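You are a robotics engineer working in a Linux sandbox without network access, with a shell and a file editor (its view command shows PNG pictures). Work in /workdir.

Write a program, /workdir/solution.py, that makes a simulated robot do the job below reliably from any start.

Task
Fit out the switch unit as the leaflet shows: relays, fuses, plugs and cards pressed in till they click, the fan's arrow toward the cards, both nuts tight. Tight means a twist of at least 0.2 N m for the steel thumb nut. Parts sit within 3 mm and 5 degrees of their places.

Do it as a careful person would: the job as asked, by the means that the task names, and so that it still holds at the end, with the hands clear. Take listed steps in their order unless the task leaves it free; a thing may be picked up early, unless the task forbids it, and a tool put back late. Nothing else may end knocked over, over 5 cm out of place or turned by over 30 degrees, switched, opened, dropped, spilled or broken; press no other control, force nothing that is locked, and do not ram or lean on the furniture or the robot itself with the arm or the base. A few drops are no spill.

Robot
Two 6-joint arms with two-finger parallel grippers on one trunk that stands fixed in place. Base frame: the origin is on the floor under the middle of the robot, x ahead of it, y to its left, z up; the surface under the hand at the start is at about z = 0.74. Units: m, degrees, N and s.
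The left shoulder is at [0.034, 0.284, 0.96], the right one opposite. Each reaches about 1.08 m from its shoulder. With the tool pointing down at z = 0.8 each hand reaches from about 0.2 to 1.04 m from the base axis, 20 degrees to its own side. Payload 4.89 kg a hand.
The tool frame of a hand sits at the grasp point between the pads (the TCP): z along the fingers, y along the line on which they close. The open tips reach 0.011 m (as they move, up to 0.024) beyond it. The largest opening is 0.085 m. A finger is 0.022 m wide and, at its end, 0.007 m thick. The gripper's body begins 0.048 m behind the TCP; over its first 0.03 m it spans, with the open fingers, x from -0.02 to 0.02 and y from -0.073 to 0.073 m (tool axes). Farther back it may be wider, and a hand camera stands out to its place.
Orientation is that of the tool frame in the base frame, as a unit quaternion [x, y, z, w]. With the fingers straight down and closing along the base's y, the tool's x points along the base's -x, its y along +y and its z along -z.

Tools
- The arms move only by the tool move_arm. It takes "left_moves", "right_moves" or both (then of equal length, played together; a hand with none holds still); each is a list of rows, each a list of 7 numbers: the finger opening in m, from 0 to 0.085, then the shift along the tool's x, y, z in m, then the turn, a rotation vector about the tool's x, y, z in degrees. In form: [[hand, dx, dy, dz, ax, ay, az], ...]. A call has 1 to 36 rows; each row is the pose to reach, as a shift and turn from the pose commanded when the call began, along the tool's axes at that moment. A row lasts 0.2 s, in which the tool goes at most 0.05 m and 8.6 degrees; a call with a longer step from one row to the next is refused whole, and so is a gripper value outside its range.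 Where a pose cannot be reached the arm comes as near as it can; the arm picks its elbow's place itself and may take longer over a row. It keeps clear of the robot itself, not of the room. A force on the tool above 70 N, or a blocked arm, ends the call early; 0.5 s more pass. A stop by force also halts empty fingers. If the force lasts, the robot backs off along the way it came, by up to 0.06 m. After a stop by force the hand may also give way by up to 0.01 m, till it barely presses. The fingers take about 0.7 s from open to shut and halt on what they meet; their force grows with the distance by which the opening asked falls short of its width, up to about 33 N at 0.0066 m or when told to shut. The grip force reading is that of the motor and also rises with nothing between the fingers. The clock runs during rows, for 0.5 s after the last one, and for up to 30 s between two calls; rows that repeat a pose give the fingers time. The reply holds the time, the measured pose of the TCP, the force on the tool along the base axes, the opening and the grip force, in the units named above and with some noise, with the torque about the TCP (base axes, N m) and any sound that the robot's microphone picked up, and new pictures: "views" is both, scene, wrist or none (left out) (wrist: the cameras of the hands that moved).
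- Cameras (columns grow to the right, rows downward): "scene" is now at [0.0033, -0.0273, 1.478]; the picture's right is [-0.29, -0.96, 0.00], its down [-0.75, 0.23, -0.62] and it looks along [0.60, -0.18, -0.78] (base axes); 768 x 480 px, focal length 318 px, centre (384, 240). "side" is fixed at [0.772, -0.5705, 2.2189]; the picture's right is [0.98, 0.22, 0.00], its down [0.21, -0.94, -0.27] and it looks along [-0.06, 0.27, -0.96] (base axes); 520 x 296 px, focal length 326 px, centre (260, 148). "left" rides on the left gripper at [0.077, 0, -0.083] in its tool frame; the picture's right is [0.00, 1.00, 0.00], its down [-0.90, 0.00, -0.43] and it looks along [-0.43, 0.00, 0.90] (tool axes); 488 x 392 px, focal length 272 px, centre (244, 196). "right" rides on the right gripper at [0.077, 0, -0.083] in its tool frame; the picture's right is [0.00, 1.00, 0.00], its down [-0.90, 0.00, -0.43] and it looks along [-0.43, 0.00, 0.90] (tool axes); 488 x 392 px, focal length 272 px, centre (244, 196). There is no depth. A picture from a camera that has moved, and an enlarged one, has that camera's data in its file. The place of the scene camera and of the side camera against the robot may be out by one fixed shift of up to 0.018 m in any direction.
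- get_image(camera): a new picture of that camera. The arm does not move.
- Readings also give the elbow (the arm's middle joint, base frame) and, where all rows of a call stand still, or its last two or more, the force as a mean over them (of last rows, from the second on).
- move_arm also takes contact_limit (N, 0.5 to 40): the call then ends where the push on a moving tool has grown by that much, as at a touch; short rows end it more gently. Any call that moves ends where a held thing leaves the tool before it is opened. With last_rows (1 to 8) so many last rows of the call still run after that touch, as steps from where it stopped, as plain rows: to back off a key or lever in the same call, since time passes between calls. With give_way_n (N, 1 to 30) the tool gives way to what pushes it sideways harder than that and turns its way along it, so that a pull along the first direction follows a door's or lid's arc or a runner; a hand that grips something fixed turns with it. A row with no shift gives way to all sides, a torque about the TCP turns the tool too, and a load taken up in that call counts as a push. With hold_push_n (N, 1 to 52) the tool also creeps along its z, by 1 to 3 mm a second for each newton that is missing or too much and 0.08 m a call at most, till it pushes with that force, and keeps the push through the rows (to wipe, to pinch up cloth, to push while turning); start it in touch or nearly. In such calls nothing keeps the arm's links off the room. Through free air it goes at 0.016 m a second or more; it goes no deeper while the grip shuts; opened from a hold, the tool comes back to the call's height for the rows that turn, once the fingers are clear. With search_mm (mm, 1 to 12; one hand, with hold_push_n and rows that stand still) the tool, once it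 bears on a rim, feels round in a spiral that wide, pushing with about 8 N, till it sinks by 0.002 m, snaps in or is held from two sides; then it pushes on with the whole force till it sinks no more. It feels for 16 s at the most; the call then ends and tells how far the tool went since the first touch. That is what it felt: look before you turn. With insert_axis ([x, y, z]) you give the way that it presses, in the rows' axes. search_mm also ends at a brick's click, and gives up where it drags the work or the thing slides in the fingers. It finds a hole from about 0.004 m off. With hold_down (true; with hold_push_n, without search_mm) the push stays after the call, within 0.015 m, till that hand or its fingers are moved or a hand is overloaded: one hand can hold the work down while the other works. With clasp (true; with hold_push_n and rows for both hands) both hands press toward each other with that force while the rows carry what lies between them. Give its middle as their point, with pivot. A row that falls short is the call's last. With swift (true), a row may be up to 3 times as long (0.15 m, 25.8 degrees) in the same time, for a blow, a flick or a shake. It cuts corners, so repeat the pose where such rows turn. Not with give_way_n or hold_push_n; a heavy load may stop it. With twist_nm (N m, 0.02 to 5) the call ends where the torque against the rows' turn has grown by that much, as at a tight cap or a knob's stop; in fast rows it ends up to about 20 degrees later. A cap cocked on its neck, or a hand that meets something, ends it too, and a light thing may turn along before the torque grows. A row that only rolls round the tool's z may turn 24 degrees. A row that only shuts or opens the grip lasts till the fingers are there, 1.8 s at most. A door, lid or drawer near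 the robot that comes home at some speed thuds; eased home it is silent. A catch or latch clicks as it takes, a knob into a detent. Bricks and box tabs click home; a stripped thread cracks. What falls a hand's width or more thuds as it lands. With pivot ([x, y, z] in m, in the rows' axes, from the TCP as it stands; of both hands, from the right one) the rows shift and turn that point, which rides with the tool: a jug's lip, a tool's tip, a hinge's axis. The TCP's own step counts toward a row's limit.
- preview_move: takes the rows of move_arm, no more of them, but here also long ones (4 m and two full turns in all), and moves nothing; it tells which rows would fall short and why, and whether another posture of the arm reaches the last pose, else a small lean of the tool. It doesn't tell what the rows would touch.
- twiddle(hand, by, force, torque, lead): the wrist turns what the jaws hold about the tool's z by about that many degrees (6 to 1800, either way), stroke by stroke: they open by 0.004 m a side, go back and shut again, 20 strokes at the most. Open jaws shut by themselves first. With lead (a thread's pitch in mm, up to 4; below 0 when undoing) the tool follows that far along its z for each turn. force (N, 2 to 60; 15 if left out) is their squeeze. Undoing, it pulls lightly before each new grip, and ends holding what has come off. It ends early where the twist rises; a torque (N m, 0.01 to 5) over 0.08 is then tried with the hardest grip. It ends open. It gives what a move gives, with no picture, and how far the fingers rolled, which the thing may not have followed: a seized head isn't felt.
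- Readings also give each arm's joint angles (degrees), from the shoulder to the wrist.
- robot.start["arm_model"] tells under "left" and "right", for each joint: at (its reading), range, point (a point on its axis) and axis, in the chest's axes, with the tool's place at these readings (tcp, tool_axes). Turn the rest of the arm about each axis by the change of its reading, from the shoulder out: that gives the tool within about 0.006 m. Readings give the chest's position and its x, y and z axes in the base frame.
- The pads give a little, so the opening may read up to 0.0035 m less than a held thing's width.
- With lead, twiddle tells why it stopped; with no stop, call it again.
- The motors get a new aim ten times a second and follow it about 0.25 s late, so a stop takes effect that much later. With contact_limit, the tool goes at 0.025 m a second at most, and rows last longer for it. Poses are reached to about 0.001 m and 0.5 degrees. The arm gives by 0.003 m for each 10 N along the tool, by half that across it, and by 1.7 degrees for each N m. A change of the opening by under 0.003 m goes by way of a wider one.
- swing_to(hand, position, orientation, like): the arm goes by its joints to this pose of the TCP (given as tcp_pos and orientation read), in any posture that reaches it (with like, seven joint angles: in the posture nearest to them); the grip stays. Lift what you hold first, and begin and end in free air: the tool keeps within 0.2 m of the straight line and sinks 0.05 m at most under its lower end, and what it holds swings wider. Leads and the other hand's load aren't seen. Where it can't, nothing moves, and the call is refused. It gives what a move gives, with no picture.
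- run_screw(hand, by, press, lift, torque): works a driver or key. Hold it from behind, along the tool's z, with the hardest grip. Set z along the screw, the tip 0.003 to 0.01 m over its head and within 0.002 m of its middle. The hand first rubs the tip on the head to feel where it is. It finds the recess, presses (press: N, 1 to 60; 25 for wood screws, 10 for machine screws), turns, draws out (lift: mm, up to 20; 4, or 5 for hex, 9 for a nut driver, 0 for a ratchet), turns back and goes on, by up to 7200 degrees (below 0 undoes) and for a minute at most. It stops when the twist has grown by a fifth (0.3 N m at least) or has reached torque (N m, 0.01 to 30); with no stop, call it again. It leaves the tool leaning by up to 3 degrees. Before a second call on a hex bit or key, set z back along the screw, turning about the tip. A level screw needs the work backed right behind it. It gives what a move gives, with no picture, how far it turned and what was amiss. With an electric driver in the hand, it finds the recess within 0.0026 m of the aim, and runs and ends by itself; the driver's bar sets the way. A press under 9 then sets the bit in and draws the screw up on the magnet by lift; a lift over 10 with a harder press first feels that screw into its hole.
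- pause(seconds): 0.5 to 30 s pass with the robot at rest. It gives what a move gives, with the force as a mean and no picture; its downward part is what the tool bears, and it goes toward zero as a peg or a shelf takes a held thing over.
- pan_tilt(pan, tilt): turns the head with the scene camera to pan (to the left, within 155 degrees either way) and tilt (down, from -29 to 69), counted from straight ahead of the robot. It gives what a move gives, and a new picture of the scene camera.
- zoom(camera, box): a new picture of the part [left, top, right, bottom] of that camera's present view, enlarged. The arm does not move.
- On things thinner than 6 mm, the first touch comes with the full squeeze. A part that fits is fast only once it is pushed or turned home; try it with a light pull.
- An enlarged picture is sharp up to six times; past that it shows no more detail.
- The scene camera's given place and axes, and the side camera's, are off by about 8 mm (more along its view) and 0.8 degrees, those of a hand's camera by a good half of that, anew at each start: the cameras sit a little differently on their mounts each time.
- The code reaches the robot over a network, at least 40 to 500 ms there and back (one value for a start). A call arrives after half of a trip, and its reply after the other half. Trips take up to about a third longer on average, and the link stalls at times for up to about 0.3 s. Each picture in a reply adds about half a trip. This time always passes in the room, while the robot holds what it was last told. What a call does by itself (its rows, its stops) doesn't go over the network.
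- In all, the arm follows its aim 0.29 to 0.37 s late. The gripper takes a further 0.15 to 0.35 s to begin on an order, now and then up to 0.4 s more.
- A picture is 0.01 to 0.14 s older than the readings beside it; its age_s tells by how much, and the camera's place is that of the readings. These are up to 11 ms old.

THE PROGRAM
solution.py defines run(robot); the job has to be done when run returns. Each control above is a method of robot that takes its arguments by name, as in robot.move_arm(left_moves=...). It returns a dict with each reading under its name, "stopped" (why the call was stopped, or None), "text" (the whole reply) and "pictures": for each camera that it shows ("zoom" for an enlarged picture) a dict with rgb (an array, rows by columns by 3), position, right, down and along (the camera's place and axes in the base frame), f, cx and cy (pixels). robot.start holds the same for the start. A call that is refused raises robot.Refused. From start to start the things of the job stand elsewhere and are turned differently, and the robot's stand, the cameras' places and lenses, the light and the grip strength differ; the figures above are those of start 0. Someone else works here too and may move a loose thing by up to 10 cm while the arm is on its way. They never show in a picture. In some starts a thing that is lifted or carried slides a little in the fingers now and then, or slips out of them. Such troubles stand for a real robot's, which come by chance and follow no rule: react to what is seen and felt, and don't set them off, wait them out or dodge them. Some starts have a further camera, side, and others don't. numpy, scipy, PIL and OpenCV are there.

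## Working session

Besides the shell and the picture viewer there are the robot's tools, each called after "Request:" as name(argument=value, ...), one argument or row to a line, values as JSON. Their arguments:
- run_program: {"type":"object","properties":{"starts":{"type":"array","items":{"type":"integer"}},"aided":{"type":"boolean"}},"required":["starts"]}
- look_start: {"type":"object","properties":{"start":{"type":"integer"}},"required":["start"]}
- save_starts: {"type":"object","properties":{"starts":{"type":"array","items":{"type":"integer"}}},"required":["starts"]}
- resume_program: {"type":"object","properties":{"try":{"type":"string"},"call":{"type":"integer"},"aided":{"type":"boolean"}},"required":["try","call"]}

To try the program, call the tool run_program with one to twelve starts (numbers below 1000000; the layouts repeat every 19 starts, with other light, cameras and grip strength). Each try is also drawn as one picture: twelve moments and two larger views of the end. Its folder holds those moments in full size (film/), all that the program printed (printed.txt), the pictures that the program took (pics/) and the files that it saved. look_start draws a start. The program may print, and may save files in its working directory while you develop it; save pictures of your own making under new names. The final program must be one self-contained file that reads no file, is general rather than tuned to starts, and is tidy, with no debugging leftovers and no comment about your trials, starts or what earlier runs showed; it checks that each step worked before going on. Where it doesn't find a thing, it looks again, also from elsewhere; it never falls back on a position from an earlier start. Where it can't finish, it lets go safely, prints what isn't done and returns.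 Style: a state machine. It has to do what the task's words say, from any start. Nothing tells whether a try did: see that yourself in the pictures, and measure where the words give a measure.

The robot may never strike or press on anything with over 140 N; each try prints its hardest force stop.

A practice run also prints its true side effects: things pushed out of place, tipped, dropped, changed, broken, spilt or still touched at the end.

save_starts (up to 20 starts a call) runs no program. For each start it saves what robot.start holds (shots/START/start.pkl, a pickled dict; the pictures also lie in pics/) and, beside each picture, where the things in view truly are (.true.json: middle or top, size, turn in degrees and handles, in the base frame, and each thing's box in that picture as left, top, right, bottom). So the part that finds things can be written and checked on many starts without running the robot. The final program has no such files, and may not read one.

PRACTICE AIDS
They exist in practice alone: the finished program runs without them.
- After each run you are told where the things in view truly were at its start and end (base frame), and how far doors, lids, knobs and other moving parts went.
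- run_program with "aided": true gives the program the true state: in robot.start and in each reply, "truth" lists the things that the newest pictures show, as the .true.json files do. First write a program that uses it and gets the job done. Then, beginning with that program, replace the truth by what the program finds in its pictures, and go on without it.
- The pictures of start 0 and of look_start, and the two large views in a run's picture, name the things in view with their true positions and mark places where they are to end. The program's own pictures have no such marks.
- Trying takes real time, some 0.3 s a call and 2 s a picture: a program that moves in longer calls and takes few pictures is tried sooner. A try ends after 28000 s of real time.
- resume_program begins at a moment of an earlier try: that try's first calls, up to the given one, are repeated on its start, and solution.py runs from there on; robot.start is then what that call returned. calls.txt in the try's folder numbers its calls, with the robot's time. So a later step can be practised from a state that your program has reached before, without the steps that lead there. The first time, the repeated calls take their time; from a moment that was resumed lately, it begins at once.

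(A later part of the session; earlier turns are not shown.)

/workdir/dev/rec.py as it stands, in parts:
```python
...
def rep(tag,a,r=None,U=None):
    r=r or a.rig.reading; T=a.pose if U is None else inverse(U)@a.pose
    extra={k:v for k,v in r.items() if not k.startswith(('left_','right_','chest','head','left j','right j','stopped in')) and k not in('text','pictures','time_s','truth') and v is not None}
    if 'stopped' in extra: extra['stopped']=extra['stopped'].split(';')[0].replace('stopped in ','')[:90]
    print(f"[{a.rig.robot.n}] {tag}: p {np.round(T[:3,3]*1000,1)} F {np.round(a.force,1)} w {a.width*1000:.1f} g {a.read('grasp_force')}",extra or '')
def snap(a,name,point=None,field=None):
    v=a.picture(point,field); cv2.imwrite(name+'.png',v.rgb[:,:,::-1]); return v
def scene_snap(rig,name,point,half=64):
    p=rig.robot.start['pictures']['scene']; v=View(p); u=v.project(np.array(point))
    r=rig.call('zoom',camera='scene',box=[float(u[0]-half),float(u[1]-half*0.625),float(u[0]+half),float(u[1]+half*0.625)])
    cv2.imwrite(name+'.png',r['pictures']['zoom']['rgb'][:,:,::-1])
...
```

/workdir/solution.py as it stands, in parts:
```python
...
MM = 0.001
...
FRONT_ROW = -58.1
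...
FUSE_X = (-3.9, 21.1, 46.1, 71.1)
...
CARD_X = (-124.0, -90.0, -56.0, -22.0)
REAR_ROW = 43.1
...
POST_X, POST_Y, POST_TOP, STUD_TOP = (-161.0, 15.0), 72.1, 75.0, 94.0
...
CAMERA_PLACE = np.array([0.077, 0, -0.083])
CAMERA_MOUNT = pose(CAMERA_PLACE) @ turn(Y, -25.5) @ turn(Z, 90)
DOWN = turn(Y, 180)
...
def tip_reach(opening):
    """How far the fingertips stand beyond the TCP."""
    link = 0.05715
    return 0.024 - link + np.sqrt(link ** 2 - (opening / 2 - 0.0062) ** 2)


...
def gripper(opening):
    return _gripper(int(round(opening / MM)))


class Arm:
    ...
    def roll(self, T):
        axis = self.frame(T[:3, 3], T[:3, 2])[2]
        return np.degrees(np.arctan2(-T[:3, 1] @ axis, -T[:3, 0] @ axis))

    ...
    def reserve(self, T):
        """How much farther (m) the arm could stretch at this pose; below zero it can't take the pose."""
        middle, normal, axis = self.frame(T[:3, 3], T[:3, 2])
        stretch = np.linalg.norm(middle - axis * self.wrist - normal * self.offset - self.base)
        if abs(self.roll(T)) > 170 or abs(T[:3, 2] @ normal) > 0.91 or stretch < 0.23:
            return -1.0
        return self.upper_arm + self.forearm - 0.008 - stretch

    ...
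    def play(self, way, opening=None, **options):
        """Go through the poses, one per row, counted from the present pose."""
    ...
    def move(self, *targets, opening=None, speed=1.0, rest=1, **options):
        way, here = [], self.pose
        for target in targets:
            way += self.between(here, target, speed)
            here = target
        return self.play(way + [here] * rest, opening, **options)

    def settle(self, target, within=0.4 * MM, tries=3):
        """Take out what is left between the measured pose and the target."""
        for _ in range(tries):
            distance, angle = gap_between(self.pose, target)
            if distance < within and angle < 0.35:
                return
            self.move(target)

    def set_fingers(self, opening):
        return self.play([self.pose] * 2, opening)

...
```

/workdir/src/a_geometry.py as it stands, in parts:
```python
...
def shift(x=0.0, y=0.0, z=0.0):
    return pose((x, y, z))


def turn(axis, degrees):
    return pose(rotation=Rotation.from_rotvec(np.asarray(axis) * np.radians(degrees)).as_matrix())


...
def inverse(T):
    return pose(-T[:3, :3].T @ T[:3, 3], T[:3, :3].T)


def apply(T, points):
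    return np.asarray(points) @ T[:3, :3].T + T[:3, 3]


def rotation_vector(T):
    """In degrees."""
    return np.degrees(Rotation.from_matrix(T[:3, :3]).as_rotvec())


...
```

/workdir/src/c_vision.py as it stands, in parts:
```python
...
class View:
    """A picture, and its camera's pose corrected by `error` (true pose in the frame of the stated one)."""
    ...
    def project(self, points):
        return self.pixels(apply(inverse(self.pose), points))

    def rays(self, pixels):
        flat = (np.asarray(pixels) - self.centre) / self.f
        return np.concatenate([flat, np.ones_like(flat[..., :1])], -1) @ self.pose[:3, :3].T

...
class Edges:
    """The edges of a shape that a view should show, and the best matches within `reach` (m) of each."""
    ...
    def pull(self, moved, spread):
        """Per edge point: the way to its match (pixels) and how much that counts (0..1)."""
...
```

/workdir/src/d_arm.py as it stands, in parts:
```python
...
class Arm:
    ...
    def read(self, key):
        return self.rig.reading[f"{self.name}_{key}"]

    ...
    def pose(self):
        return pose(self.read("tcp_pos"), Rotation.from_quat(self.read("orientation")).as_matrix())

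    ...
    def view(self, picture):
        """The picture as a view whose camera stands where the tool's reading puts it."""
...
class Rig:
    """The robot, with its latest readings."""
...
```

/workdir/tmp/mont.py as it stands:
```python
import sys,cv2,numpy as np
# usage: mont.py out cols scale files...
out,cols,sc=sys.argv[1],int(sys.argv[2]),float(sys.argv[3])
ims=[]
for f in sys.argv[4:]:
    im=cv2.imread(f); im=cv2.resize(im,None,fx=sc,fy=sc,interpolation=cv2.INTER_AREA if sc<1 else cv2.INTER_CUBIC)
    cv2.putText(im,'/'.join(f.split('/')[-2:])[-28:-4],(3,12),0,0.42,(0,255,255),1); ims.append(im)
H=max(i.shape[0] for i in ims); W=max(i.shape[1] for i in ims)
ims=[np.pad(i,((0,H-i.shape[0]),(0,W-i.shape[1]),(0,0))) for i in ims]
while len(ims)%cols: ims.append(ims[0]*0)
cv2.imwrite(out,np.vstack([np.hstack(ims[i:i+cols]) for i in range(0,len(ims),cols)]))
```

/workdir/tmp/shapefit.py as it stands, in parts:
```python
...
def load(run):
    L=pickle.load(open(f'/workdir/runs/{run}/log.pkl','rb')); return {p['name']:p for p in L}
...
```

View /workdir/tmp/a.png

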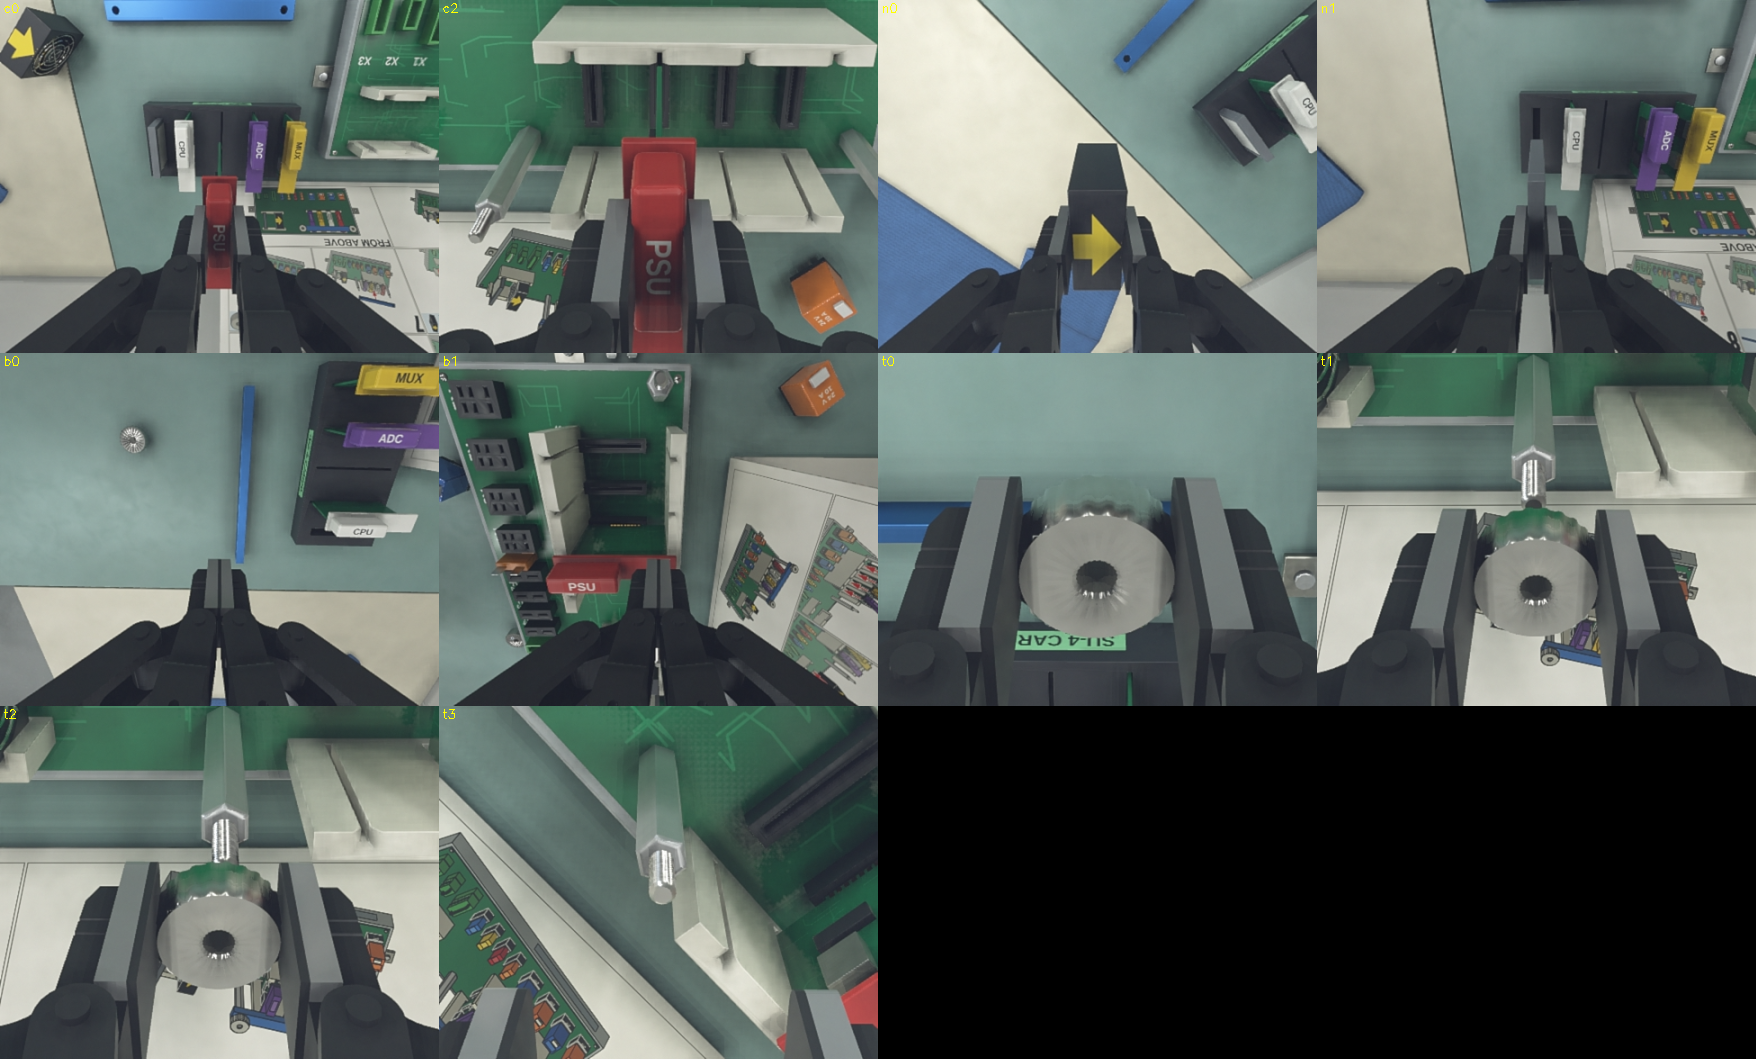

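View /workdir/tmp/b.png

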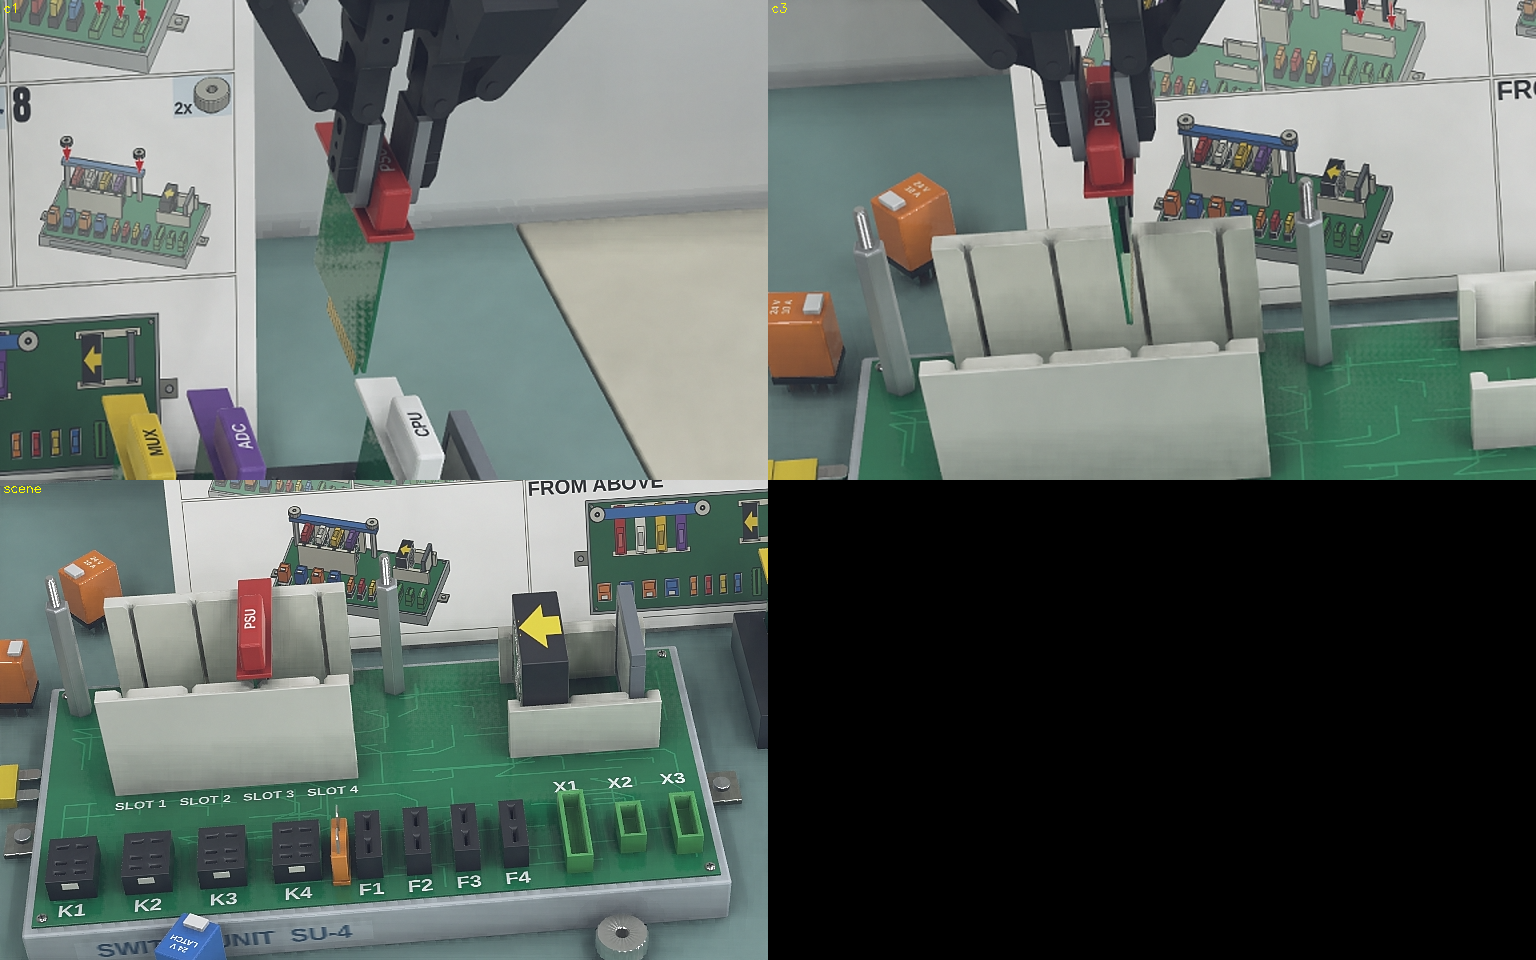

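```bash
cd /workdir/runs/008_start4; python3 - <<'E'
import pickle
L=pickle.load(open('rec.pkl','rb'))
for i in (46,47,48,49,119,121):
    n,k,r=L[i]
    print(i,n,{a:(b if not a.endswith('moves') else [[round(x,4) for x in row] for row in b[-1:]]) for a,b in k.items()})
    print('\n'.join(l for l in r['text'].split('\n') if not l.startswith(('left','chest','head','right_elbow','right_joint'))))
E
cat calls.txt | sed -n 44,52p | cut -c1-200; cd /workdir; cat tmp/shapefit.py | head -60
```

```text
46 move_arm {'right_moves': [[0.0, 0.0, 0.0, 0.0, 0.0, 0.0, 0.0]], 'hold_push_n': 30, 'search_mm': 3}
time_s: 103.8
right_tcp_pos: [0.781, 0.0542, 0.8732]
right_orientation: [0.001, 1.0, 0.009, -0.004]
right_force: [1.1, -0.6, 1.1]
right_mean force: [0.3, 0.12, 5.67]
right_wrist_torque: [-0.02, -0.01, 0.02]
right_grip_width: 0.0119
right_grasp_force: 35.6
right joints allow a turn about the tool's z of: [150.0, -200.0]
the right tool went since the first touch: [0.0002, -0.0012, -0.0002]
stops so far: 1, the hardest at 70 N
stopped in row 5 (right hand): it sank and bears again, or is held from two sides; the commanded pose is now the measured one
47 move_arm {'right_moves': [[0.0, 0.0, 0.0, 0.0, 0.0, 0.0, 0.0]], 'hold_push_n': 40}
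time_s: 107.6
right_tcp_pos: [0.7816, 0.0554, 0.87]
right_orientation: [0.001, 1.0, 0.008, 0.003]
right_force: [-3.9, -2.7, 39.9]
right_mean force: [-3.92, -2.62, 33.09]
right_wrist_torque: [-0.32, 0.1, 0.06]
right_grip_width: 0.0119
right_grasp_force: 35.5
right joints allow a turn about the tool's z of: [150.0, -200.0]
stops so far: 1, the hardest at 70 N
48 move_arm {'right_moves': [[0.0, -0.0001, 0.0003, -0.02, 0.0, 0.0, 0.0]], 'contact_limit': 38}
time_s: 109.3
right_tcp_pos: [0.781, 0.0545, 0.8704]
right_orientation: [0.001, 1.0, 0.01, 0.002]
right_force: [1.8, -0.4, 4.6]
right_wrist_torque: [0.04, -0.31, 0.05]
right_grip_width: 0.0119
right_grasp_force: 35.9
right joints allow a turn about the tool's z of: [150.0, -200.0]
stops so far: 1, the hardest at 70 N
49 move_arm {'right_moves': [[0.022, 0.0, 0.0, 0.0, 0.0, 0.0, 0.0]]}
time_s: 111.3
right_tcp_pos: [0.7809, 0.0545, 0.8704]
right_orientation: [0.001, 1.0, 0.01, 0.002]
right_force: [-0.1, -0.4, 0.3]
right_mean force: [0.07, 0.2, 0.09]
right_wrist_torque: [-0.01, 0.0, 0.03]
right_grip_width: 0.0219
right_grasp_force: 0.0
right joints allow a turn about the tool's z of: [150.0, -200.0]
stops so far: 1, the hardest at 70 N
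119 move_arm {'right_moves': [[0.0, 0.0, 0.0, 0.0, 0.0, 0.0, 0.0]], 'hold_push_n': 6, 'search_mm': 3}
time_s: 251.9
right_tcp_pos: [0.8331, -0.0173, 0.8873]
right_orientation: [0.003, 1.0, 0.002, 0.001]
right_force: [0.2, -0.8, 1.0]
right_mean force: [-0.17, -0.17, 4.81]
right_wrist_torque: [0.0, 0.02, -0.02]
right_grip_width: 0.026
right_grasp_force: 36.0
right joints allow a turn about the tool's z of: [150.0, -190.0]
the right tool went since the first touch: [0.0042, -0.0018, -0.0054]
stops so far: 1, the hardest at 70 N
stopped in row 5 (right hand): it sank and bears again, or is held from two sides; the commanded pose is now the measured one
121 twiddle {'hand': 'right', 'by': 1500, 'force': 15, 'torque': 0.3, 'lead': 1.0}
time_s: 273.9
right_tcp_pos: [0.826, -0.0162, 0.8853]
right_orientation: [-0.42, 0.907, 0.009, 0.0]
right_force: [0.2, -0.5, -0.4]
right_mean force: [-0.37, 2.27, 0.29]
right_wrist_torque: [0.03, -0.13, -0.04]
right_grip_width: 0.0055
right_grasp_force: 35.5
stops so far: 1, the hardest at 70 N
fingers rolled: 130.0
strokes: 2
stopped: the grip shut on nothing
44 81.4 s zoom
45 81.5 s zoom
46 103.8 s move_arm
47 107.6 s move_arm
48 109.3 s move_arm
49 111.3 s move_arm
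50 112.9 s move_arm
51 117.4 s move_arm
52 118.6 s move_arm
import sys,pickle
exec(open('/workdir/src/a_geometry.py').read()); exec(open('/workdir/src/c_vision.py').read())
def load(run):
    L=pickle.load(open(f'/workdir/runs/{run}/log.pkl','rb')); return {p['name']:p for p in L}
def draw(view,shape,T,things=()):
    im=view.rgb[:,:,::-1].copy(); e=Edges(view,shape,T,0.001,things)
    if len(e.index):
        m,w=e.pull(np.zeros(len(e.index)),0.0003)
        for p,ww in zip(e.start,w): cv2.circle(im,tuple(np.round(p*16).astype(int)),12,(0,255,0) if ww>0.5 else (255,0,255),-1,cv2.LINE_AA,4)
    return im
def sheet(ims,cols,out='/workdir/tmp/a.png',sc=1):
    H=max(i.shape[0] for i in ims); W=max(i.shape[1] for i in ims)
    ims=[np.pad(i,((0,H-i.shape[0]),(0,W-i.shape[1]),(0,0))) for i in ims]
    while len(ims)%cols: ims.append(ims[0]*0)
    cv2.imwrite(out,cv2.resize(np.vstack([np.hstack(ims[i:i+cols]) for i in range(0,len(ims),cols)]),None,fx=sc,fy=sc,interpolation=cv2.INTER_AREA))
def shapefit(build,par,views,T,pslack,reaches,calib=False,spacing=1.5,perview=0.0,fixed=()):
    """build(par)->boxes; fits par (mm), pose, optional camera error and per view shifts"""
    keys=[k for k in par if k not in fixed]; par=dict(par); n=len(keys); E=np.eye(4); sh=np.zeros((len(views),3))
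    for reach in reaches:
        S=Shape(build(par),spacing)
        # edge point -> (box, fractions)
        pts=S.edges()[0]; box=[]
        for b,(lo,hi) in enumerate(zip(S.lo,S.hi)):
            box+= [b]*(4*sum(min(int(l/S.spacing+1e-6),30) for l in hi-lo))
        box=np.array(box); fr=(pts-S.lo[box])/(S.hi-S.lo)[box]
        dP=[]
        for k in keys:
            S2=Shape(build({**par,k:par[k]+0.01}),spacing); dP.append((S2.lo[box]+fr*(S2.hi-S2.lo)[box]-pts)/0.01)
        dP=np.array(dP).reshape(n,len(pts),3)
        cams=[shift(*s)@v.pose@E for v,s in zip(views,sh)]
        F=[Edges(v,S,v.pose@inverse(c)@T,reach) for v,c in zip(views,cams)]
        groups=sorted({v.group for v in views}); ng=len(groups)
        slack=np.r_[np.full(n,1.0),np.multiply(pslack[:3],MM),np.radians(pslack[3:]),np.r_[[5*MM]*3,[0.01]*3]*(1 if calib else 1e-4),np.full(3*ng,perview*MM+1e-8)]
        x=np.zeros(len(slack))
        def mv(e,i,x):
            g=groups.index(views[i].group)
            C=inverse(shift(*x[n+12+3*g:n+15+3*g])@cams[i]@nudge(x[n+6:n+12]))@T@nudge(x[n:n+6])
            P=e.points+np.tensordot(x[:n],dP[:,e.index],1)
            return ((e.view.pixels(apply(C,P))-e.start)*e.normals).sum(1)
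        for spread in reach*np.array([0.6,0.4,0.25,0.15]):
            H=np.eye(len(x)); g=-x/slack; q=[]
            for gi,gr in enumerate(groups):
                i0=[v.group for v in views].index(gr); g[n+12+3*gi:n+15+3*gi]-=sh[i0]/slack[-1]
            for i,e in enumerate(F):
                if not len(e.index): continue
                m=mv(e,i,x); miss,w=e.pull(m,spread); q.append(w[e.outline])
                gi=groups.index(views[i].group); J=np.zeros((len(m),len(x)))
                for j in [*range(n+12),*range(n+12+3*gi,n+15+3*gi)]:
                    d=np.zeros(len(x)); d[j]=slack[j]*0.01; J[:,j]=(mv(e,i,x+d)-m)/0.01
                w=w/(0.3+(max(spread,0.2*MM)/e.pixel_size)**2)*0.3
                H+=J.T@(J*w[:,None]); g+=J.T@(w*miss)
            x=x+np.linalg.solve(H,g)*slack
        for j,k in enumerate(keys): par[k]+=x[j]
        T=T@nudge(x[n:n+6]); E=E@nudge(x[n+6:n+12])
        for i,v in enumerate(views): gi=groups.index(v.group); sh[i]+=x[n+12+3*gi:n+15+3*gi]
    sd=np.sqrt(np.diag(np.linalg.inv(H)))*slack
    print('q',np.concatenate(q).mean().round(2),'T',T[:3,3].round(4),rotation_vector(T).round(2),'E',(E[:3,3]*1000).round(2),rotation_vector(E).round(3))
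    print(' '.join(f'{k}={par[k]:.2f}'+('?' if sd[j]>0.3 else '') for j,k in enumerate(keys)))
    if perview: print({v.group:(s*1000).round(2).tolist() for v,s in zip(views,sh)})
    for v,s in zip(views,sh): v.pose=shift(*s)@v.pose@E
```

```bash
cd /workdir/runs/008_start4; python3 ../../tmp/mont.py ../../tmp/a.png 3 1.3 t0.png t1.png t2.png
```

```text
(no output)
```

View /workdir/tmp/a.png

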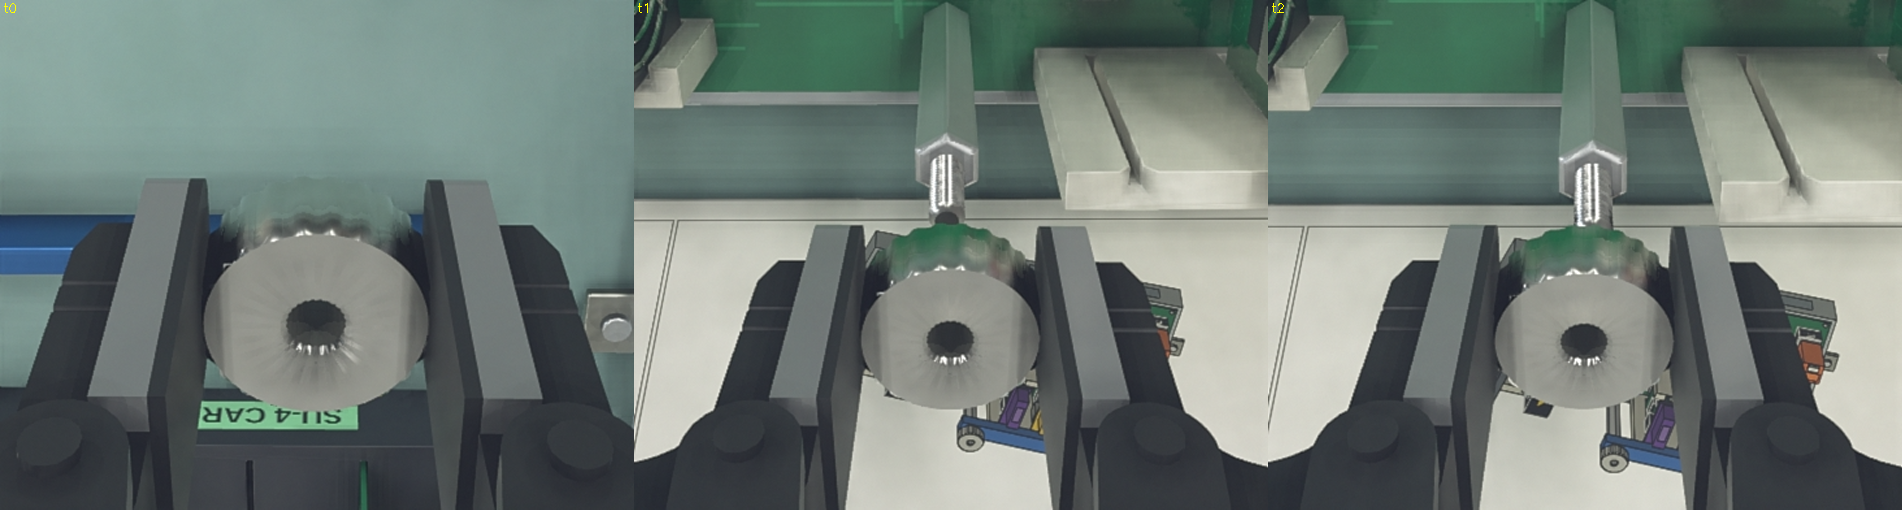

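```bash
cd /workdir; cat > tmp/recs.py <<'E'
import pickle,glob,sys
for _f in sorted(glob.glob('/workdir/src/[a-d]_*.py')): exec(open(_f).read())
class _R:
    def __init__(s,start): s.start=start
def load(run):
    L=pickle.load(open(glob.glob(f'/workdir/runs/{run}*/rec.pkl')[0],'rb'))
    for n,k,r in L:
        for p in r.get('pictures',{}).values(): p['rgb']=cv2.imdecode(p['rgb'],1)
    return L
def view_of(L,i,E=None):
    rig=Rig(_R(L[0][2]))
    for n,k,r in L[:i+1]:
        if 'left_tcp_pos' in r: rig.reading=r
    n,k,r=L[i]; cam=k.get('camera'); p=r['pictures'].get('zoom',r['pictures'].get(cam))
    if cam in('left','right'):
        a=getattr(rig,cam)
        if E is not None: a.camera_error=E
        return a.view(p)
    return View(p)
def draw(view,shape,T,things=()):
    im=view.rgb[:,:,::-1].copy(); e=Edges(view,shape,T,0.001,things)
    if len(e.index):
        m,w=e.pull(np.zeros(len(e.index)),0.0003)
        for p,ww in zip(e.start,w): cv2.circle(im,tuple(np.round(p*16).astype(int)),12,(0,255,0) if ww>0.5 else (255,0,255),-1,cv2.LINE_AA,4)
    return im
def sheet(ims,cols,out='/workdir/tmp/a.png',sc=1):
    H=max(i.shape[0] for i in ims); W=max(i.shape[1] for i in ims)
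    ims=[np.pad(i,((0,H-i.shape[0]),(0,W-i.shape[1]),(0,0))) for i in ims]
    while len(ims)%cols: ims.append(ims[0]*0)
    cv2.imwrite(out,cv2.resize(np.vstack([np.hstack(ims[i:i+cols]) for i in range(0,len(ims),cols)]),None,fx=sc,fy=sc,interpolation=cv2.INTER_AREA))
E
cat > tmp/g1.py <<'E'
exec(open('/workdir/tmp/recs.py').read())
L=load('008'); E=np.load('tmp/E4right.npy'); print(E[:3,3]*1000,rotation_vector(E))
U=shift(0.7549,-0.0007,0.7703)@turn(Z,-90)
for i,pts in ((113,[(204/1.3,322/1.3),(428/1.3,322/1.3),(316/1.3,235/1.3),(316/1.3,409/1.3),(315/1.3,178/1.3)]),):
    v=view_of(L,i,E); Ti=inverse(v.tool); eye=apply(Ti,v.pose[:3,3]); print(eye)
    for z in (0.009,0.010,0.011,0.012,0.013,0.022,0.024,0.029):
        r=v.rays(np.array(pts))@v.tool[:3,:3]
        P=eye+r*((z-eye[2])/r[:,2:]); print(z,(P[:,:2]*1000).round(1).tolist())
v=view_of(L,118,E)
for z in (0.075,0.085,0.094,0.096): print(z,v.project(apply(U,[0.015,0.0721,z]))*1.3+[634,0])
E
python3 tmp/g1.py
```

```text
[-0.586342   -1.75703168 -2.31226863] [-0.43678848  0.01889389 -0.38119719]
[ 0.07958133 -0.00058634 -0.0843306 ]
0.009 [[0.9, -12.6], [1.1, 11.8], [12.5, -0.5], [-11.6, -0.3], [19.5, -0.6]]
0.01 [[0.0, -12.7], [0.2, 11.9], [11.8, -0.5], [-12.6, -0.3], [18.9, -0.6]]
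0.011 [[-0.8, -12.9], [-0.6, 12.1], [11.0, -0.5], [-13.5, -0.3], [18.2, -0.6]]
0.012 [[-1.6, -13.0], [-1.4, 12.2], [10.3, -0.5], [-14.5, -0.3], [17.6, -0.6]]
0.013 [[-2.5, -13.1], [-2.3, 12.3], [9.6, -0.5], [-15.5, -0.3], [16.9, -0.6]]
0.022 [[-10.1, -14.3], [-9.9, 13.5], [3.1, -0.5], [-24.3, -0.3], [11.1, -0.6]]
0.024 [[-11.8, -14.5], [-11.5, 13.8], [1.7, -0.5], [-26.2, -0.3], [9.8, -0.6]]
0.029 [[-16.0, -15.2], [-15.7, 14.4], [-1.9, -0.4], [-31.1, -0.3], [6.6, -0.6]]
0.075 [948.81792111 171.5693162 ]
0.085 [949.08117714 199.89431696]
0.094 [949.34692296 228.48720795]
0.096 [949.41018963 235.29437792]
```

```bash
cd /workdir; cat > dev/e7.py <<'E'
def main(robot):
    rig=Rig(robot); a=rig.right; b=rig.left
    b.move(shift(0.45,0.6,1.1)@DOWN,opening=0.04)
    U=shift(0.7549,-0.0007,0.7703)@turn(Z,-90)
    TOP=turn(Y,180)   # closing along part y
    def pick(T,G,w,extra=0.01,up=0.12):
        P=T@G
        a.move(shift(z=0.1)@a.pose if a.pose[2,3]<0.9 else a.pose,shift(z=0.12)@P,shift(z=0.03)@P,opening=w+extra); a.move(P,speed=0.5); a.settle(P,tries=1); rep('at',a)
        Gm=inverse(T)@a.pose
        a.set_fingers(0); rep('shut',a); a.move(shift(z=0.04)@P,shift(z=up)@P); rep('lifted',a); Gm[:3,3]-=Gm[:3,1]*(Gm[:3,1]@(Gm[:3,3]-G[:3,3])); return Gm
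    def down(): return [float(v) for v in a.pose[:3,:3].T@-Z]
    def over(S,G,h,hi=0.1):
        P=S@G; a.move(shift(z=h+hi)@P,shift(z=h)@P); a.settle(shift(z=h)@P,tries=2); rep('over',a,U=U); print('goal',((inverse(U)@P)[:3,3]*1000).round(1))
    def press(P,n):
        a.move(shift(z=0.05)@P,shift(z=0.008)@P,opening=0)
        r=a.move(shift(z=-0.01)@P,contact_limit=4); rep('touch',a,r,U)
        for f in n:
            r=a.play([a.pose]*6,hold_push_n=f); rep(f'press {f}',a,r,U)
        r=a.move(shift(z=0.03)@a.pose); rep('off',a,r,U)
        r=a.move(shift(z=-0.01)@P,contact_limit=4); rep('touch',a,r,U)
        a.move(shift(z=0.08)@a.pose)
    T=shift(0.553,0.038,0.744)@turn(Z,204)@turn(Y,-88)@shift(z=-0.0165)
    def grip(tilt,flip,corner,g):
        R=turn(Y,tilt)@TOP@turn(Z,flip); z=R[:3,2]; x=R[:3,0]*np.sign(R[0,0])
        return pose(np.array(corner)*MM+x*0.011-z*tip_reach(g),R[:3,:3])
    G=grip(45,180,(-3,0,27),0.028)
    G=pick(T,G,0.028); snap(a,'f1',apply(a.pose,[0,0,0.022]),0.07)
    S=U@shift(FUSE_X[0]*MM,FRONT_ROW*MM,0.0033)
    over(S,G,0.016,0.06); snap(a,'f2',S[:3,3]+[0,0,0.02],0.08); scene_snap(rig,'f3',S[:3,3])
    r=a.play([a.pose]*5,hold_push_n=15,search_mm=3,insert_axis=down()); rep('search',a,r,U); snap(a,'f4',S[:3,3]+[0,0,0.02],0.08)
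    a.set_fingers(0.036); rep('open',a,U=U); a.move(shift(z=0.1)@a.pose)
    press(S@shift(z=0.033+0.024)@TOP@turn(Z,90),(15,30))
    # card
    T=shift(0.832,-0.275,0.744)@turn(Z,-90); G=shift(0,-0.017,0.0765+0.024)@TOP@turn(Z,90)
    if abs(a.roll(T@G))>90: G=G@turn(Z,180)
    G=pick(T,G,0.012,up=0.13)
    S=U@shift(CARD_X[3]*MM,REAR_ROW*MM,0.001)
    over(S,G,0.072,0.02); snap(a,'c2',S[:3,3]+[0,0,0.09],0.13)
    r=a.move(S@G,contact_limit=5); rep('slide',a,r,U)
    for f in (10,20,30):
        r=a.play([a.pose]*6,hold_push_n=f); rep(f'push {f}',a,r,U)
    r=a.play([a.pose]*5,hold_push_n=20,search_mm=1); rep('search',a,r,U)
    a.set_fingers(0.022); rep('open',a,U=U); a.move(shift(z=0.06)@a.pose)
    press(S@shift(0,-0.004,0.0908+0.024)@TOP@turn(Z,90 if abs(a.roll(S@TOP@turn(Z,90)))<90 else -90),(25,35,45,52))
    # bar
    T=shift(0.692,-0.336,0.74)@turn(Z,-89); G=shift(0,0,0.002+0.024)@TOP
    G=pick(T,G,0.018,up=0.17); snap(a,'b0')
    if a.width>0.01:
        S=U@shift(-73*MM,POST_Y*MM,0.075)
        over(S,G,0.024,0.03); snap(a,'b1')
        r=a.move(S@G,contact_limit=4); rep('slide',a,r,U)
        r=a.play([a.pose]*5,hold_push_n=10,search_mm=3); rep('search',a,r,U); snap(a,'b2')
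        a.set_fingers(0.028); rep('open',a,U=U); a.move(shift(z=0.06)@a.pose)
    # nut
    T=shift(0.6005,-0.288,0.74); G=shift(0,0,0.005+0.024)@DOWN
    G=pick(T,G,0.026,extra=0.02,up=0.17); snap(a,'t0',apply(a.pose,[0,0,0.022]),0.06)
    H=shift(0.55,-0.1,1.0)@DOWN; a.move(H)
    c=apply(H,[0,0,0.02]); R=np.stack([-Z,X,-Y],1); cam=pose(c+[-0.1,0.12,0],(turn(Z,40)@pose(rotation=np.stack([-X,-Z,-Y],1)))[:3,:3])
    P=cam@inverse(CAMERA_MOUNT); print(b.reserve(P),P)
    b.move(shift(0,0.1,0)@P,P); snap(b,'t1',c,0.06); snap(b,'t2')
E
cat src/[a-d]_*.py dev/rec.py dev/e7.py > solution.py
python3 - <<'E'
exec(open('/workdir/tmp/recs.py').read())
L=load('008'); rig=Rig(_R(L[0][2])); b=rig.left; a=rig.right
H=shift(0.55,-0.1,1.0)@DOWN
c=apply(H,[0,0,0.02]); cam=pose(c+[-0.1,0.12,0],(turn(Z,40)@pose(rotation=np.stack([-X,-Z,-Y],1)))[:3,:3])
P=cam@inverse(CAMERA_MOUNT); print(b.reserve(P),b.roll(P)); print(P.round(3)); print(cam.round(3), apply(inverse(cam),c))
T=shift(0.553,0.038,0.744)@turn(Z,204)@turn(Y,-88)@shift(z=-0.0165); TOP=DOWN
def grip(tilt,flip,corner,g):
    R=turn(Y,tilt)@TOP@turn(Z,flip); z=R[:3,2]; x=R[:3,0]*np.sign(R[0,0])
    return pose(np.array(corner)*MM+x*0.011-z*tip_reach(g),R[:3,:3])
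G=grip(45,180,(-3,0,27),0.028); U=shift(0.7549,-0.0007,0.7703)@turn(Z,-90)
S=U@shift(FUSE_X[0]*MM,FRONT_ROW*MM,0.0033)
for P in (T@G,S@G): print(a.reserve(P),a.roll(P),apply(P,CAMERA_PLACE),gripper(0.03).corners.reshape(-1,3).__matmul__(P[:3,:3].T)[:,2].min()+P[2,3])
E
```

```text
0.2916843310761783 -169.79178265265858
[[-0.277 -0.766  0.58   0.519]
 [ 0.33  -0.643 -0.691 -0.063]
 [ 0.903 -0.     0.431  0.946]
 [ 0.     0.     0.     1.   ]]
[[-0.766  0.     0.643  0.45 ]
 [-0.643  0.    -0.766  0.02 ]
 [ 0.    -1.     0.     0.98 ]
 [ 0.     0.     0.     1.   ]] [0.00053007 0.         0.15620409]
0.04244976916695087 -4.241261537199672 [0.57021876 0.04566629 0.87924786] 0.7414756305755341
0.2439741873874326 78.06985957382147 [ 0.6968     -0.13130767  0.81365688] 0.7851474498524762
```

```bash
cd /workdir; sed -i 's/H=shift(0.55,-0.1,1.0)@DOWN; a.move(H)/H=shift(0.62,-0.1,1.15)@DOWN; a.move(H)/; s/cam=pose(c+\[-0.1,0.12,0\],(turn(Z,40)@pose(rotation=np.stack(\[-X,-Z,-Y\],1)))\[:3,:3\])/cam=pose(c+[-0.14,0.168,0],(turn(Z,40)@pose(rotation=np.stack([X,Z,-Y],1)))[:3,:3])/' dev/e7.py; cat src/[a-d]_*.py dev/rec.py dev/e7.py > solution.py
python3 - <<'E'
exec(open('/workdir/tmp/recs.py').read())
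L=load('008'); rig=Rig(_R(L[0][2])); b=rig.left; a=rig.right
H=shift(0.62,-0.1,1.15)@DOWN
c=apply(H,[0,0,0.02]); cam=pose(c+[-0.14,0.168,0],(turn(Z,40)@pose(rotation=np.stack([X,Z,-Y],1)))[:3,:3])
P=cam@inverse(CAMERA_MOUNT); print(b.reserve(P),b.roll(P)); print(P.round(3)); print(cam.round(3), apply(inverse(cam),c))
E
```

```text
0.3777506328449317 -14.108995852208059
[[-0.277  0.766  0.58   0.549]
 [ 0.33   0.643 -0.691 -0.015]
 [-0.903  0.    -0.431  1.164]
 [ 0.     0.     0.     1.   ]]
[[ 0.766  0.     0.643  0.48 ]
 [ 0.643  0.    -0.766  0.068]
 [ 0.     1.     0.     1.13 ]
 [ 0.     0.     0.     1.   ]] [-0.0007421   0.          0.21868573]
```

Request:
run_program(
  starts=[4],
  aided=true,
)

```text
start 4: the program ran to its end; ended at 144 s after 73 calls; force stops 0; side effects: sw nut1 is still touched; picture: runs/009_start4/film.png
truly, at the start (base frame, m): black fan cassette middle [0.728, -0.496, 0.77], turned -135.0 degrees; grey air filter middle [0.832, -0.385, 0.774], turned -90.0 degrees; blue retaining bar middle [0.692, -0.336, 0.745], turned -89.0 degrees; orange relay middle [0.867, 0.207, 0.763], turned -5.0 degrees; blue relay middle [0.637, 0.094, 0.763], turned 60.0 degrees; orange relay middle [0.941, 0.163, 0.763], turned -139.0 degrees; blue relay middle [0.588, 0.416, 0.763], turned 179.0 degrees; orange blade fuse middle [0.553, 0.038, 0.744], turned 24.0 degrees; red blade fuse middle [0.643, 0.409, 0.744], turned 152.0 degrees; yellow blade fuse middle [0.796, 0.202, 0.744], turned -88.0 degrees; blue blade fuse middle [0.636, 0.264, 0.744], turned 2.0 degrees; long link plug middle [0.896, 0.341, 0.758], turned -32.0 degrees; short link plug middle [0.572, 0.16, 0.758], turned -119.0 degrees; medium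 link plug middle [0.893, 0.409, 0.758], turned 30.0 degrees; red plug-in card middle [0.832, -0.312, 0.789], turned -90.0 degrees; white plug-in card middle [0.832, -0.349, 0.789], turned -90.0 degrees
truly, at the end (base frame, m): black fan cassette middle [0.728, -0.496, 0.77], turned -135.0 degrees; grey air filter middle [0.832, -0.385, 0.774], turned -90.0 degrees; blue retaining bar middle [0.825, 0.071, 0.851], turned -90.0 degrees; orange relay middle [0.867, 0.207, 0.763], turned -5.0 degrees; blue relay middle [0.637, 0.094, 0.763], turned 60.0 degrees; orange relay middle [0.941, 0.163, 0.763], turned -139.0 degrees; blue relay middle [0.588, 0.416, 0.763], turned 179.0 degrees; orange blade fuse middle [0.697, 0.003, 0.79], turned 90.0 degrees; red blade fuse middle [0.643, 0.409, 0.744], turned 152.0 degrees; yellow blade fuse middle [0.796, 0.202, 0.744], turned -88.0 degrees; blue blade fuse middle [0.636, 0.264, 0.744], turned 2.0 degrees; long link plug middle [0.896, 0.341, 0.758], turned -32.0 degrees; short link plug middle [0.572, 0.16, 0.758], turned -119.0 degrees; medium link plug middle [0.893, 0.409, 0.758], turned 30.0 degrees; red plug-in card middle [0.832, -0.312, 0.789], turned -90.0 degrees; white plug-in card middle [0.832, -0.349, 0.789], turned -90.0 degrees
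  8.5] w 11.8 g 36.3 
[35] push 20: p [-22.3  26.6 144.1] F [-7.8 -1.4 14.8] w 11.8 g 36.3 
[36] push 30: p [-22.2  26.2 111.5] F [-3.  -0.1  0.5] w 11.8 g 35.8 
[37] search: p [-22.   26.4 107.8] F [-3.1 -1.8  7.5] w 11.8 g 36.2 {'the right tool went since the first touch': [0.0, -0.0004, -0.0026]}
[38] open: p [-21.9  26.4 107.8] F [-0.1 -0.1  0.3] w 21.9 g 0.0 
[41] touch: p [-22.1  41.2 121.5] F [ 0.4 -0.6 -0.6] w 0.0 g 26.0 {'stopped': 'row 1 (right hand): the force on the tool changed by as much as was asked'}
[42] press 25: p [-22.1  41.9 117.2] F [-0.2 -0.9 16.9] w 0.0 g 25.8 {'heard': 'snap'}
[43] press 35: p [-22.2  41.9 117.2] F [-1.4 -2.  32.9] w 0.0 g 26.1 
[44] press 45: p [-22.2  42.  117.1] F [-3.  -3.3 43.5] w 0.0 g 25.4 
[45] press 52: p [-22.2  42.  117. ] F [-4.4 -4.  50.9] w 0.0 g 26.1 
[46] off: p [-22.3  41.3 117.6] F [1.7 0.  1. ] w 0.0 g 28.9 
[47] touch: p [-22.3  41.2 117.6] F [-0.8  0.2  1.1] w 0.0 g 29.6 {'stopped': 'row 1 (right hand): the force on the tool changed by as much as was asked'}
[51] at: p [ 692.4 -335.4  766. ] F [-0.5  0.7  1.1] w 27.8 g 0.0 
[52] shut: p [ 692.4 -335.4  765.9] F [-0.  -0.2  0.2] w 17.8 g 35.5 
[53] lifted: p [ 692.  -336.2  937.9] F [-0.7 -0.3 -1.6] w 17.8 g 35.7 
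[57] over: p [-71.2  69.2 129.2] F [-0.6  0.1 -0.9] w 17.8 g 35.7 {'right hand out of reach, approached as far as the arm can': 'row 1 (row 1: joint 3 at its end (1 is at the shoulder); short by 0.006 m and 0.0 degrees)'}
goal [-73.6  72.1 101. ]
[59] slide: p [-74.6  71.5 102.6] F [-0.3 -1.3 -1.9] w 17.8 g 36.0 
[60] search: p [-72.7  69.9 101.8] F [ 0.7 -0.   6.6] w 17.8 g 35.8 {'stopped': 'row 5 (right hand): it sank and bears again, or is held from two sides', 'right hand out of reach, approached as far as the arm can': 'row 5 (row 5: joint 3 at its end (1 is at the shoulder); short by 0.0 m and 0.0 degrees)', 'the right tool went since the first touch': [-0.0015, -0.002, -0.0002]}
[62] open: p [-72.7  70.  101.8] F [-0.1  0.  -0.2] w 27.9 g 0.1 
[66] at: p [ 599.6 -287.9  767.7] F [0.5 0.2 1.1] w 46.0 g 0.0 
[67] shut: p [ 599.6 -287.9  767.7] F [ 0.1 -0.1  0.2] w 25.9 g 35.3 
[68] lifted: p [ 599.9 -291.   937.1] F [-0.8  0.3 -1.1] w 25.9 g 35.9 
0.3777506328449317 [[-2.76727199e-01  7.66044443e-01  5.80170637e-01  5.49462157e-01]
 [ 3.29790633e-01  6.42787610e-01 -6.91420442e-01 -1.47817754e-02]
 [-9.02585284e-01  2.22044605e-16 -4.30511097e-01  1.16376665e+00]
 [ 0.00000000e+00  0.00000000e+00  0.00000000e+00  1.00000000e+00]]
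```

```bash
cd /workdir; grep -E '^\[[0-9]+\]|goal' runs/009_start4/printed.txt | cut -c1-260 | head -24; cd runs/009_start4; python3 ../../tmp/mont.py ../../tmp/a.png 4 0.9 f1.png f2.png f4.png c2.png b1.png b2.png t0.png t1.png
```

```text
[4] at: p [570.2  45.6 765.4] F [-0.1 -0.6  0.8] w 37.9 g 0.1 
[5] shut: p [570.4  45.7 765.6] F [0.2 0.1 0. ] w 28.6 g 35.9 
[6] lifted: p [566.5  46.5 889.7] F [-0.7  0.4  0.4] w 28.6 g 36.2 
[10] over: p [ 17.8 -57.8  55.8] F [-0.2  0.4  0. ] w 28.6 g 35.4 
goal [ 16.8 -58.1  39.3]
[13] search: p [ 18.4 -57.9  38.4] F [-0.5 -0.5  7.2] w 28.6 g 35.8 {'stopped': 'row 5 (right hand): it sank and bears again, or is held from two sides', 'the right tool went since the first touch': [0.0002, -0.0011, -0.0095], 'heard': 'snap'}
[15] open: p [ 18.4 -57.9  38.4] F [ 0.4 -0.1  0.3] w 36.9 g 0.0 
[18] touch: p [ -4.3 -57.9  60.3] F [-1.   0.4  1.1] w 0.0 g 25.8 {'stopped': 'row 1 (right hand): the force on the tool changed by as much as was asked'}
[19] press 15: p [ -4.7 -57.8  60. ] F [-2.7 -0.2 13.4] w 0.0 g 26.3 
[20] press 30: p [ -5.6 -57.7  59.6] F [-6.2 -0.9 27.5] w 0.0 g 26.0 
[21] off: p [ -5.6 -58.7  74.8] F [-0.5  0.3 -0.4] w 0.0 g 29.2 
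[22] touch: p [ -5.5 -57.9  60.2] F [-0.3 -1.3  0.1] w 0.0 g 25.6 {'stopped': 'row 1 (right hand): the force on the tool changed by as much as was asked'}
[26] at: p [ 815.3 -274.9  845.1] F [ 0.1  0.  -0.3] w 21.8 g 0.2 
[27] shut: p [ 815.3 -274.9  845.1] F [ 0.  -0.1 -0.1] w 11.8 g 35.6 
[28] lifted: p [ 813.8 -276.7  971.9] F [ 0.6 -0.9 -0.3] w 11.8 g 36.0 
[31] over: p [-21.4  27.7 173.9] F [ 0.1  0.1 -1. ] w 11.8 g 36.1 
goal [-22.   26.4 102.1]
[33] slide: p [-22.2  27.1 158.4] F [-0.2  0.3  2. ] w 11.8 g 35.8 {'stopped': 'row 1 (right hand): the force on the tool changed by as much as was asked'}
[34] push 10: p [-22.   26.9 157.9] F [-3.4 -1.   8.5] w 11.8 g 36.3 
[35] push 20: p [-22.3  26.6 144.1] F [-7.8 -1.4 14.8] w 11.8 g 36.3 
[36] push 30: p [-22.2  26.2 111.5] F [-3.  -0.1  0.5] w 11.8 g 35.8 
[37] search: p [-22.   26.4 107.8] F [-3.1 -1.8  7.5] w 11.8 g 36.2 {'the right tool went since the first touch': [0.0, -0.0004, -0.0026]}
[38] open: p [-21.9  26.4 107.8] F [-0.1 -0.1  0.3] w 21.9 g 0.0 
[41] touch: p [-22.1  41.2 121.5] F [ 0.4 -0.6 -0.6] w 0.0 g 26.0 {'stopped': 'row 1 (right hand): the force on the tool changed by as much as was asked'}
```

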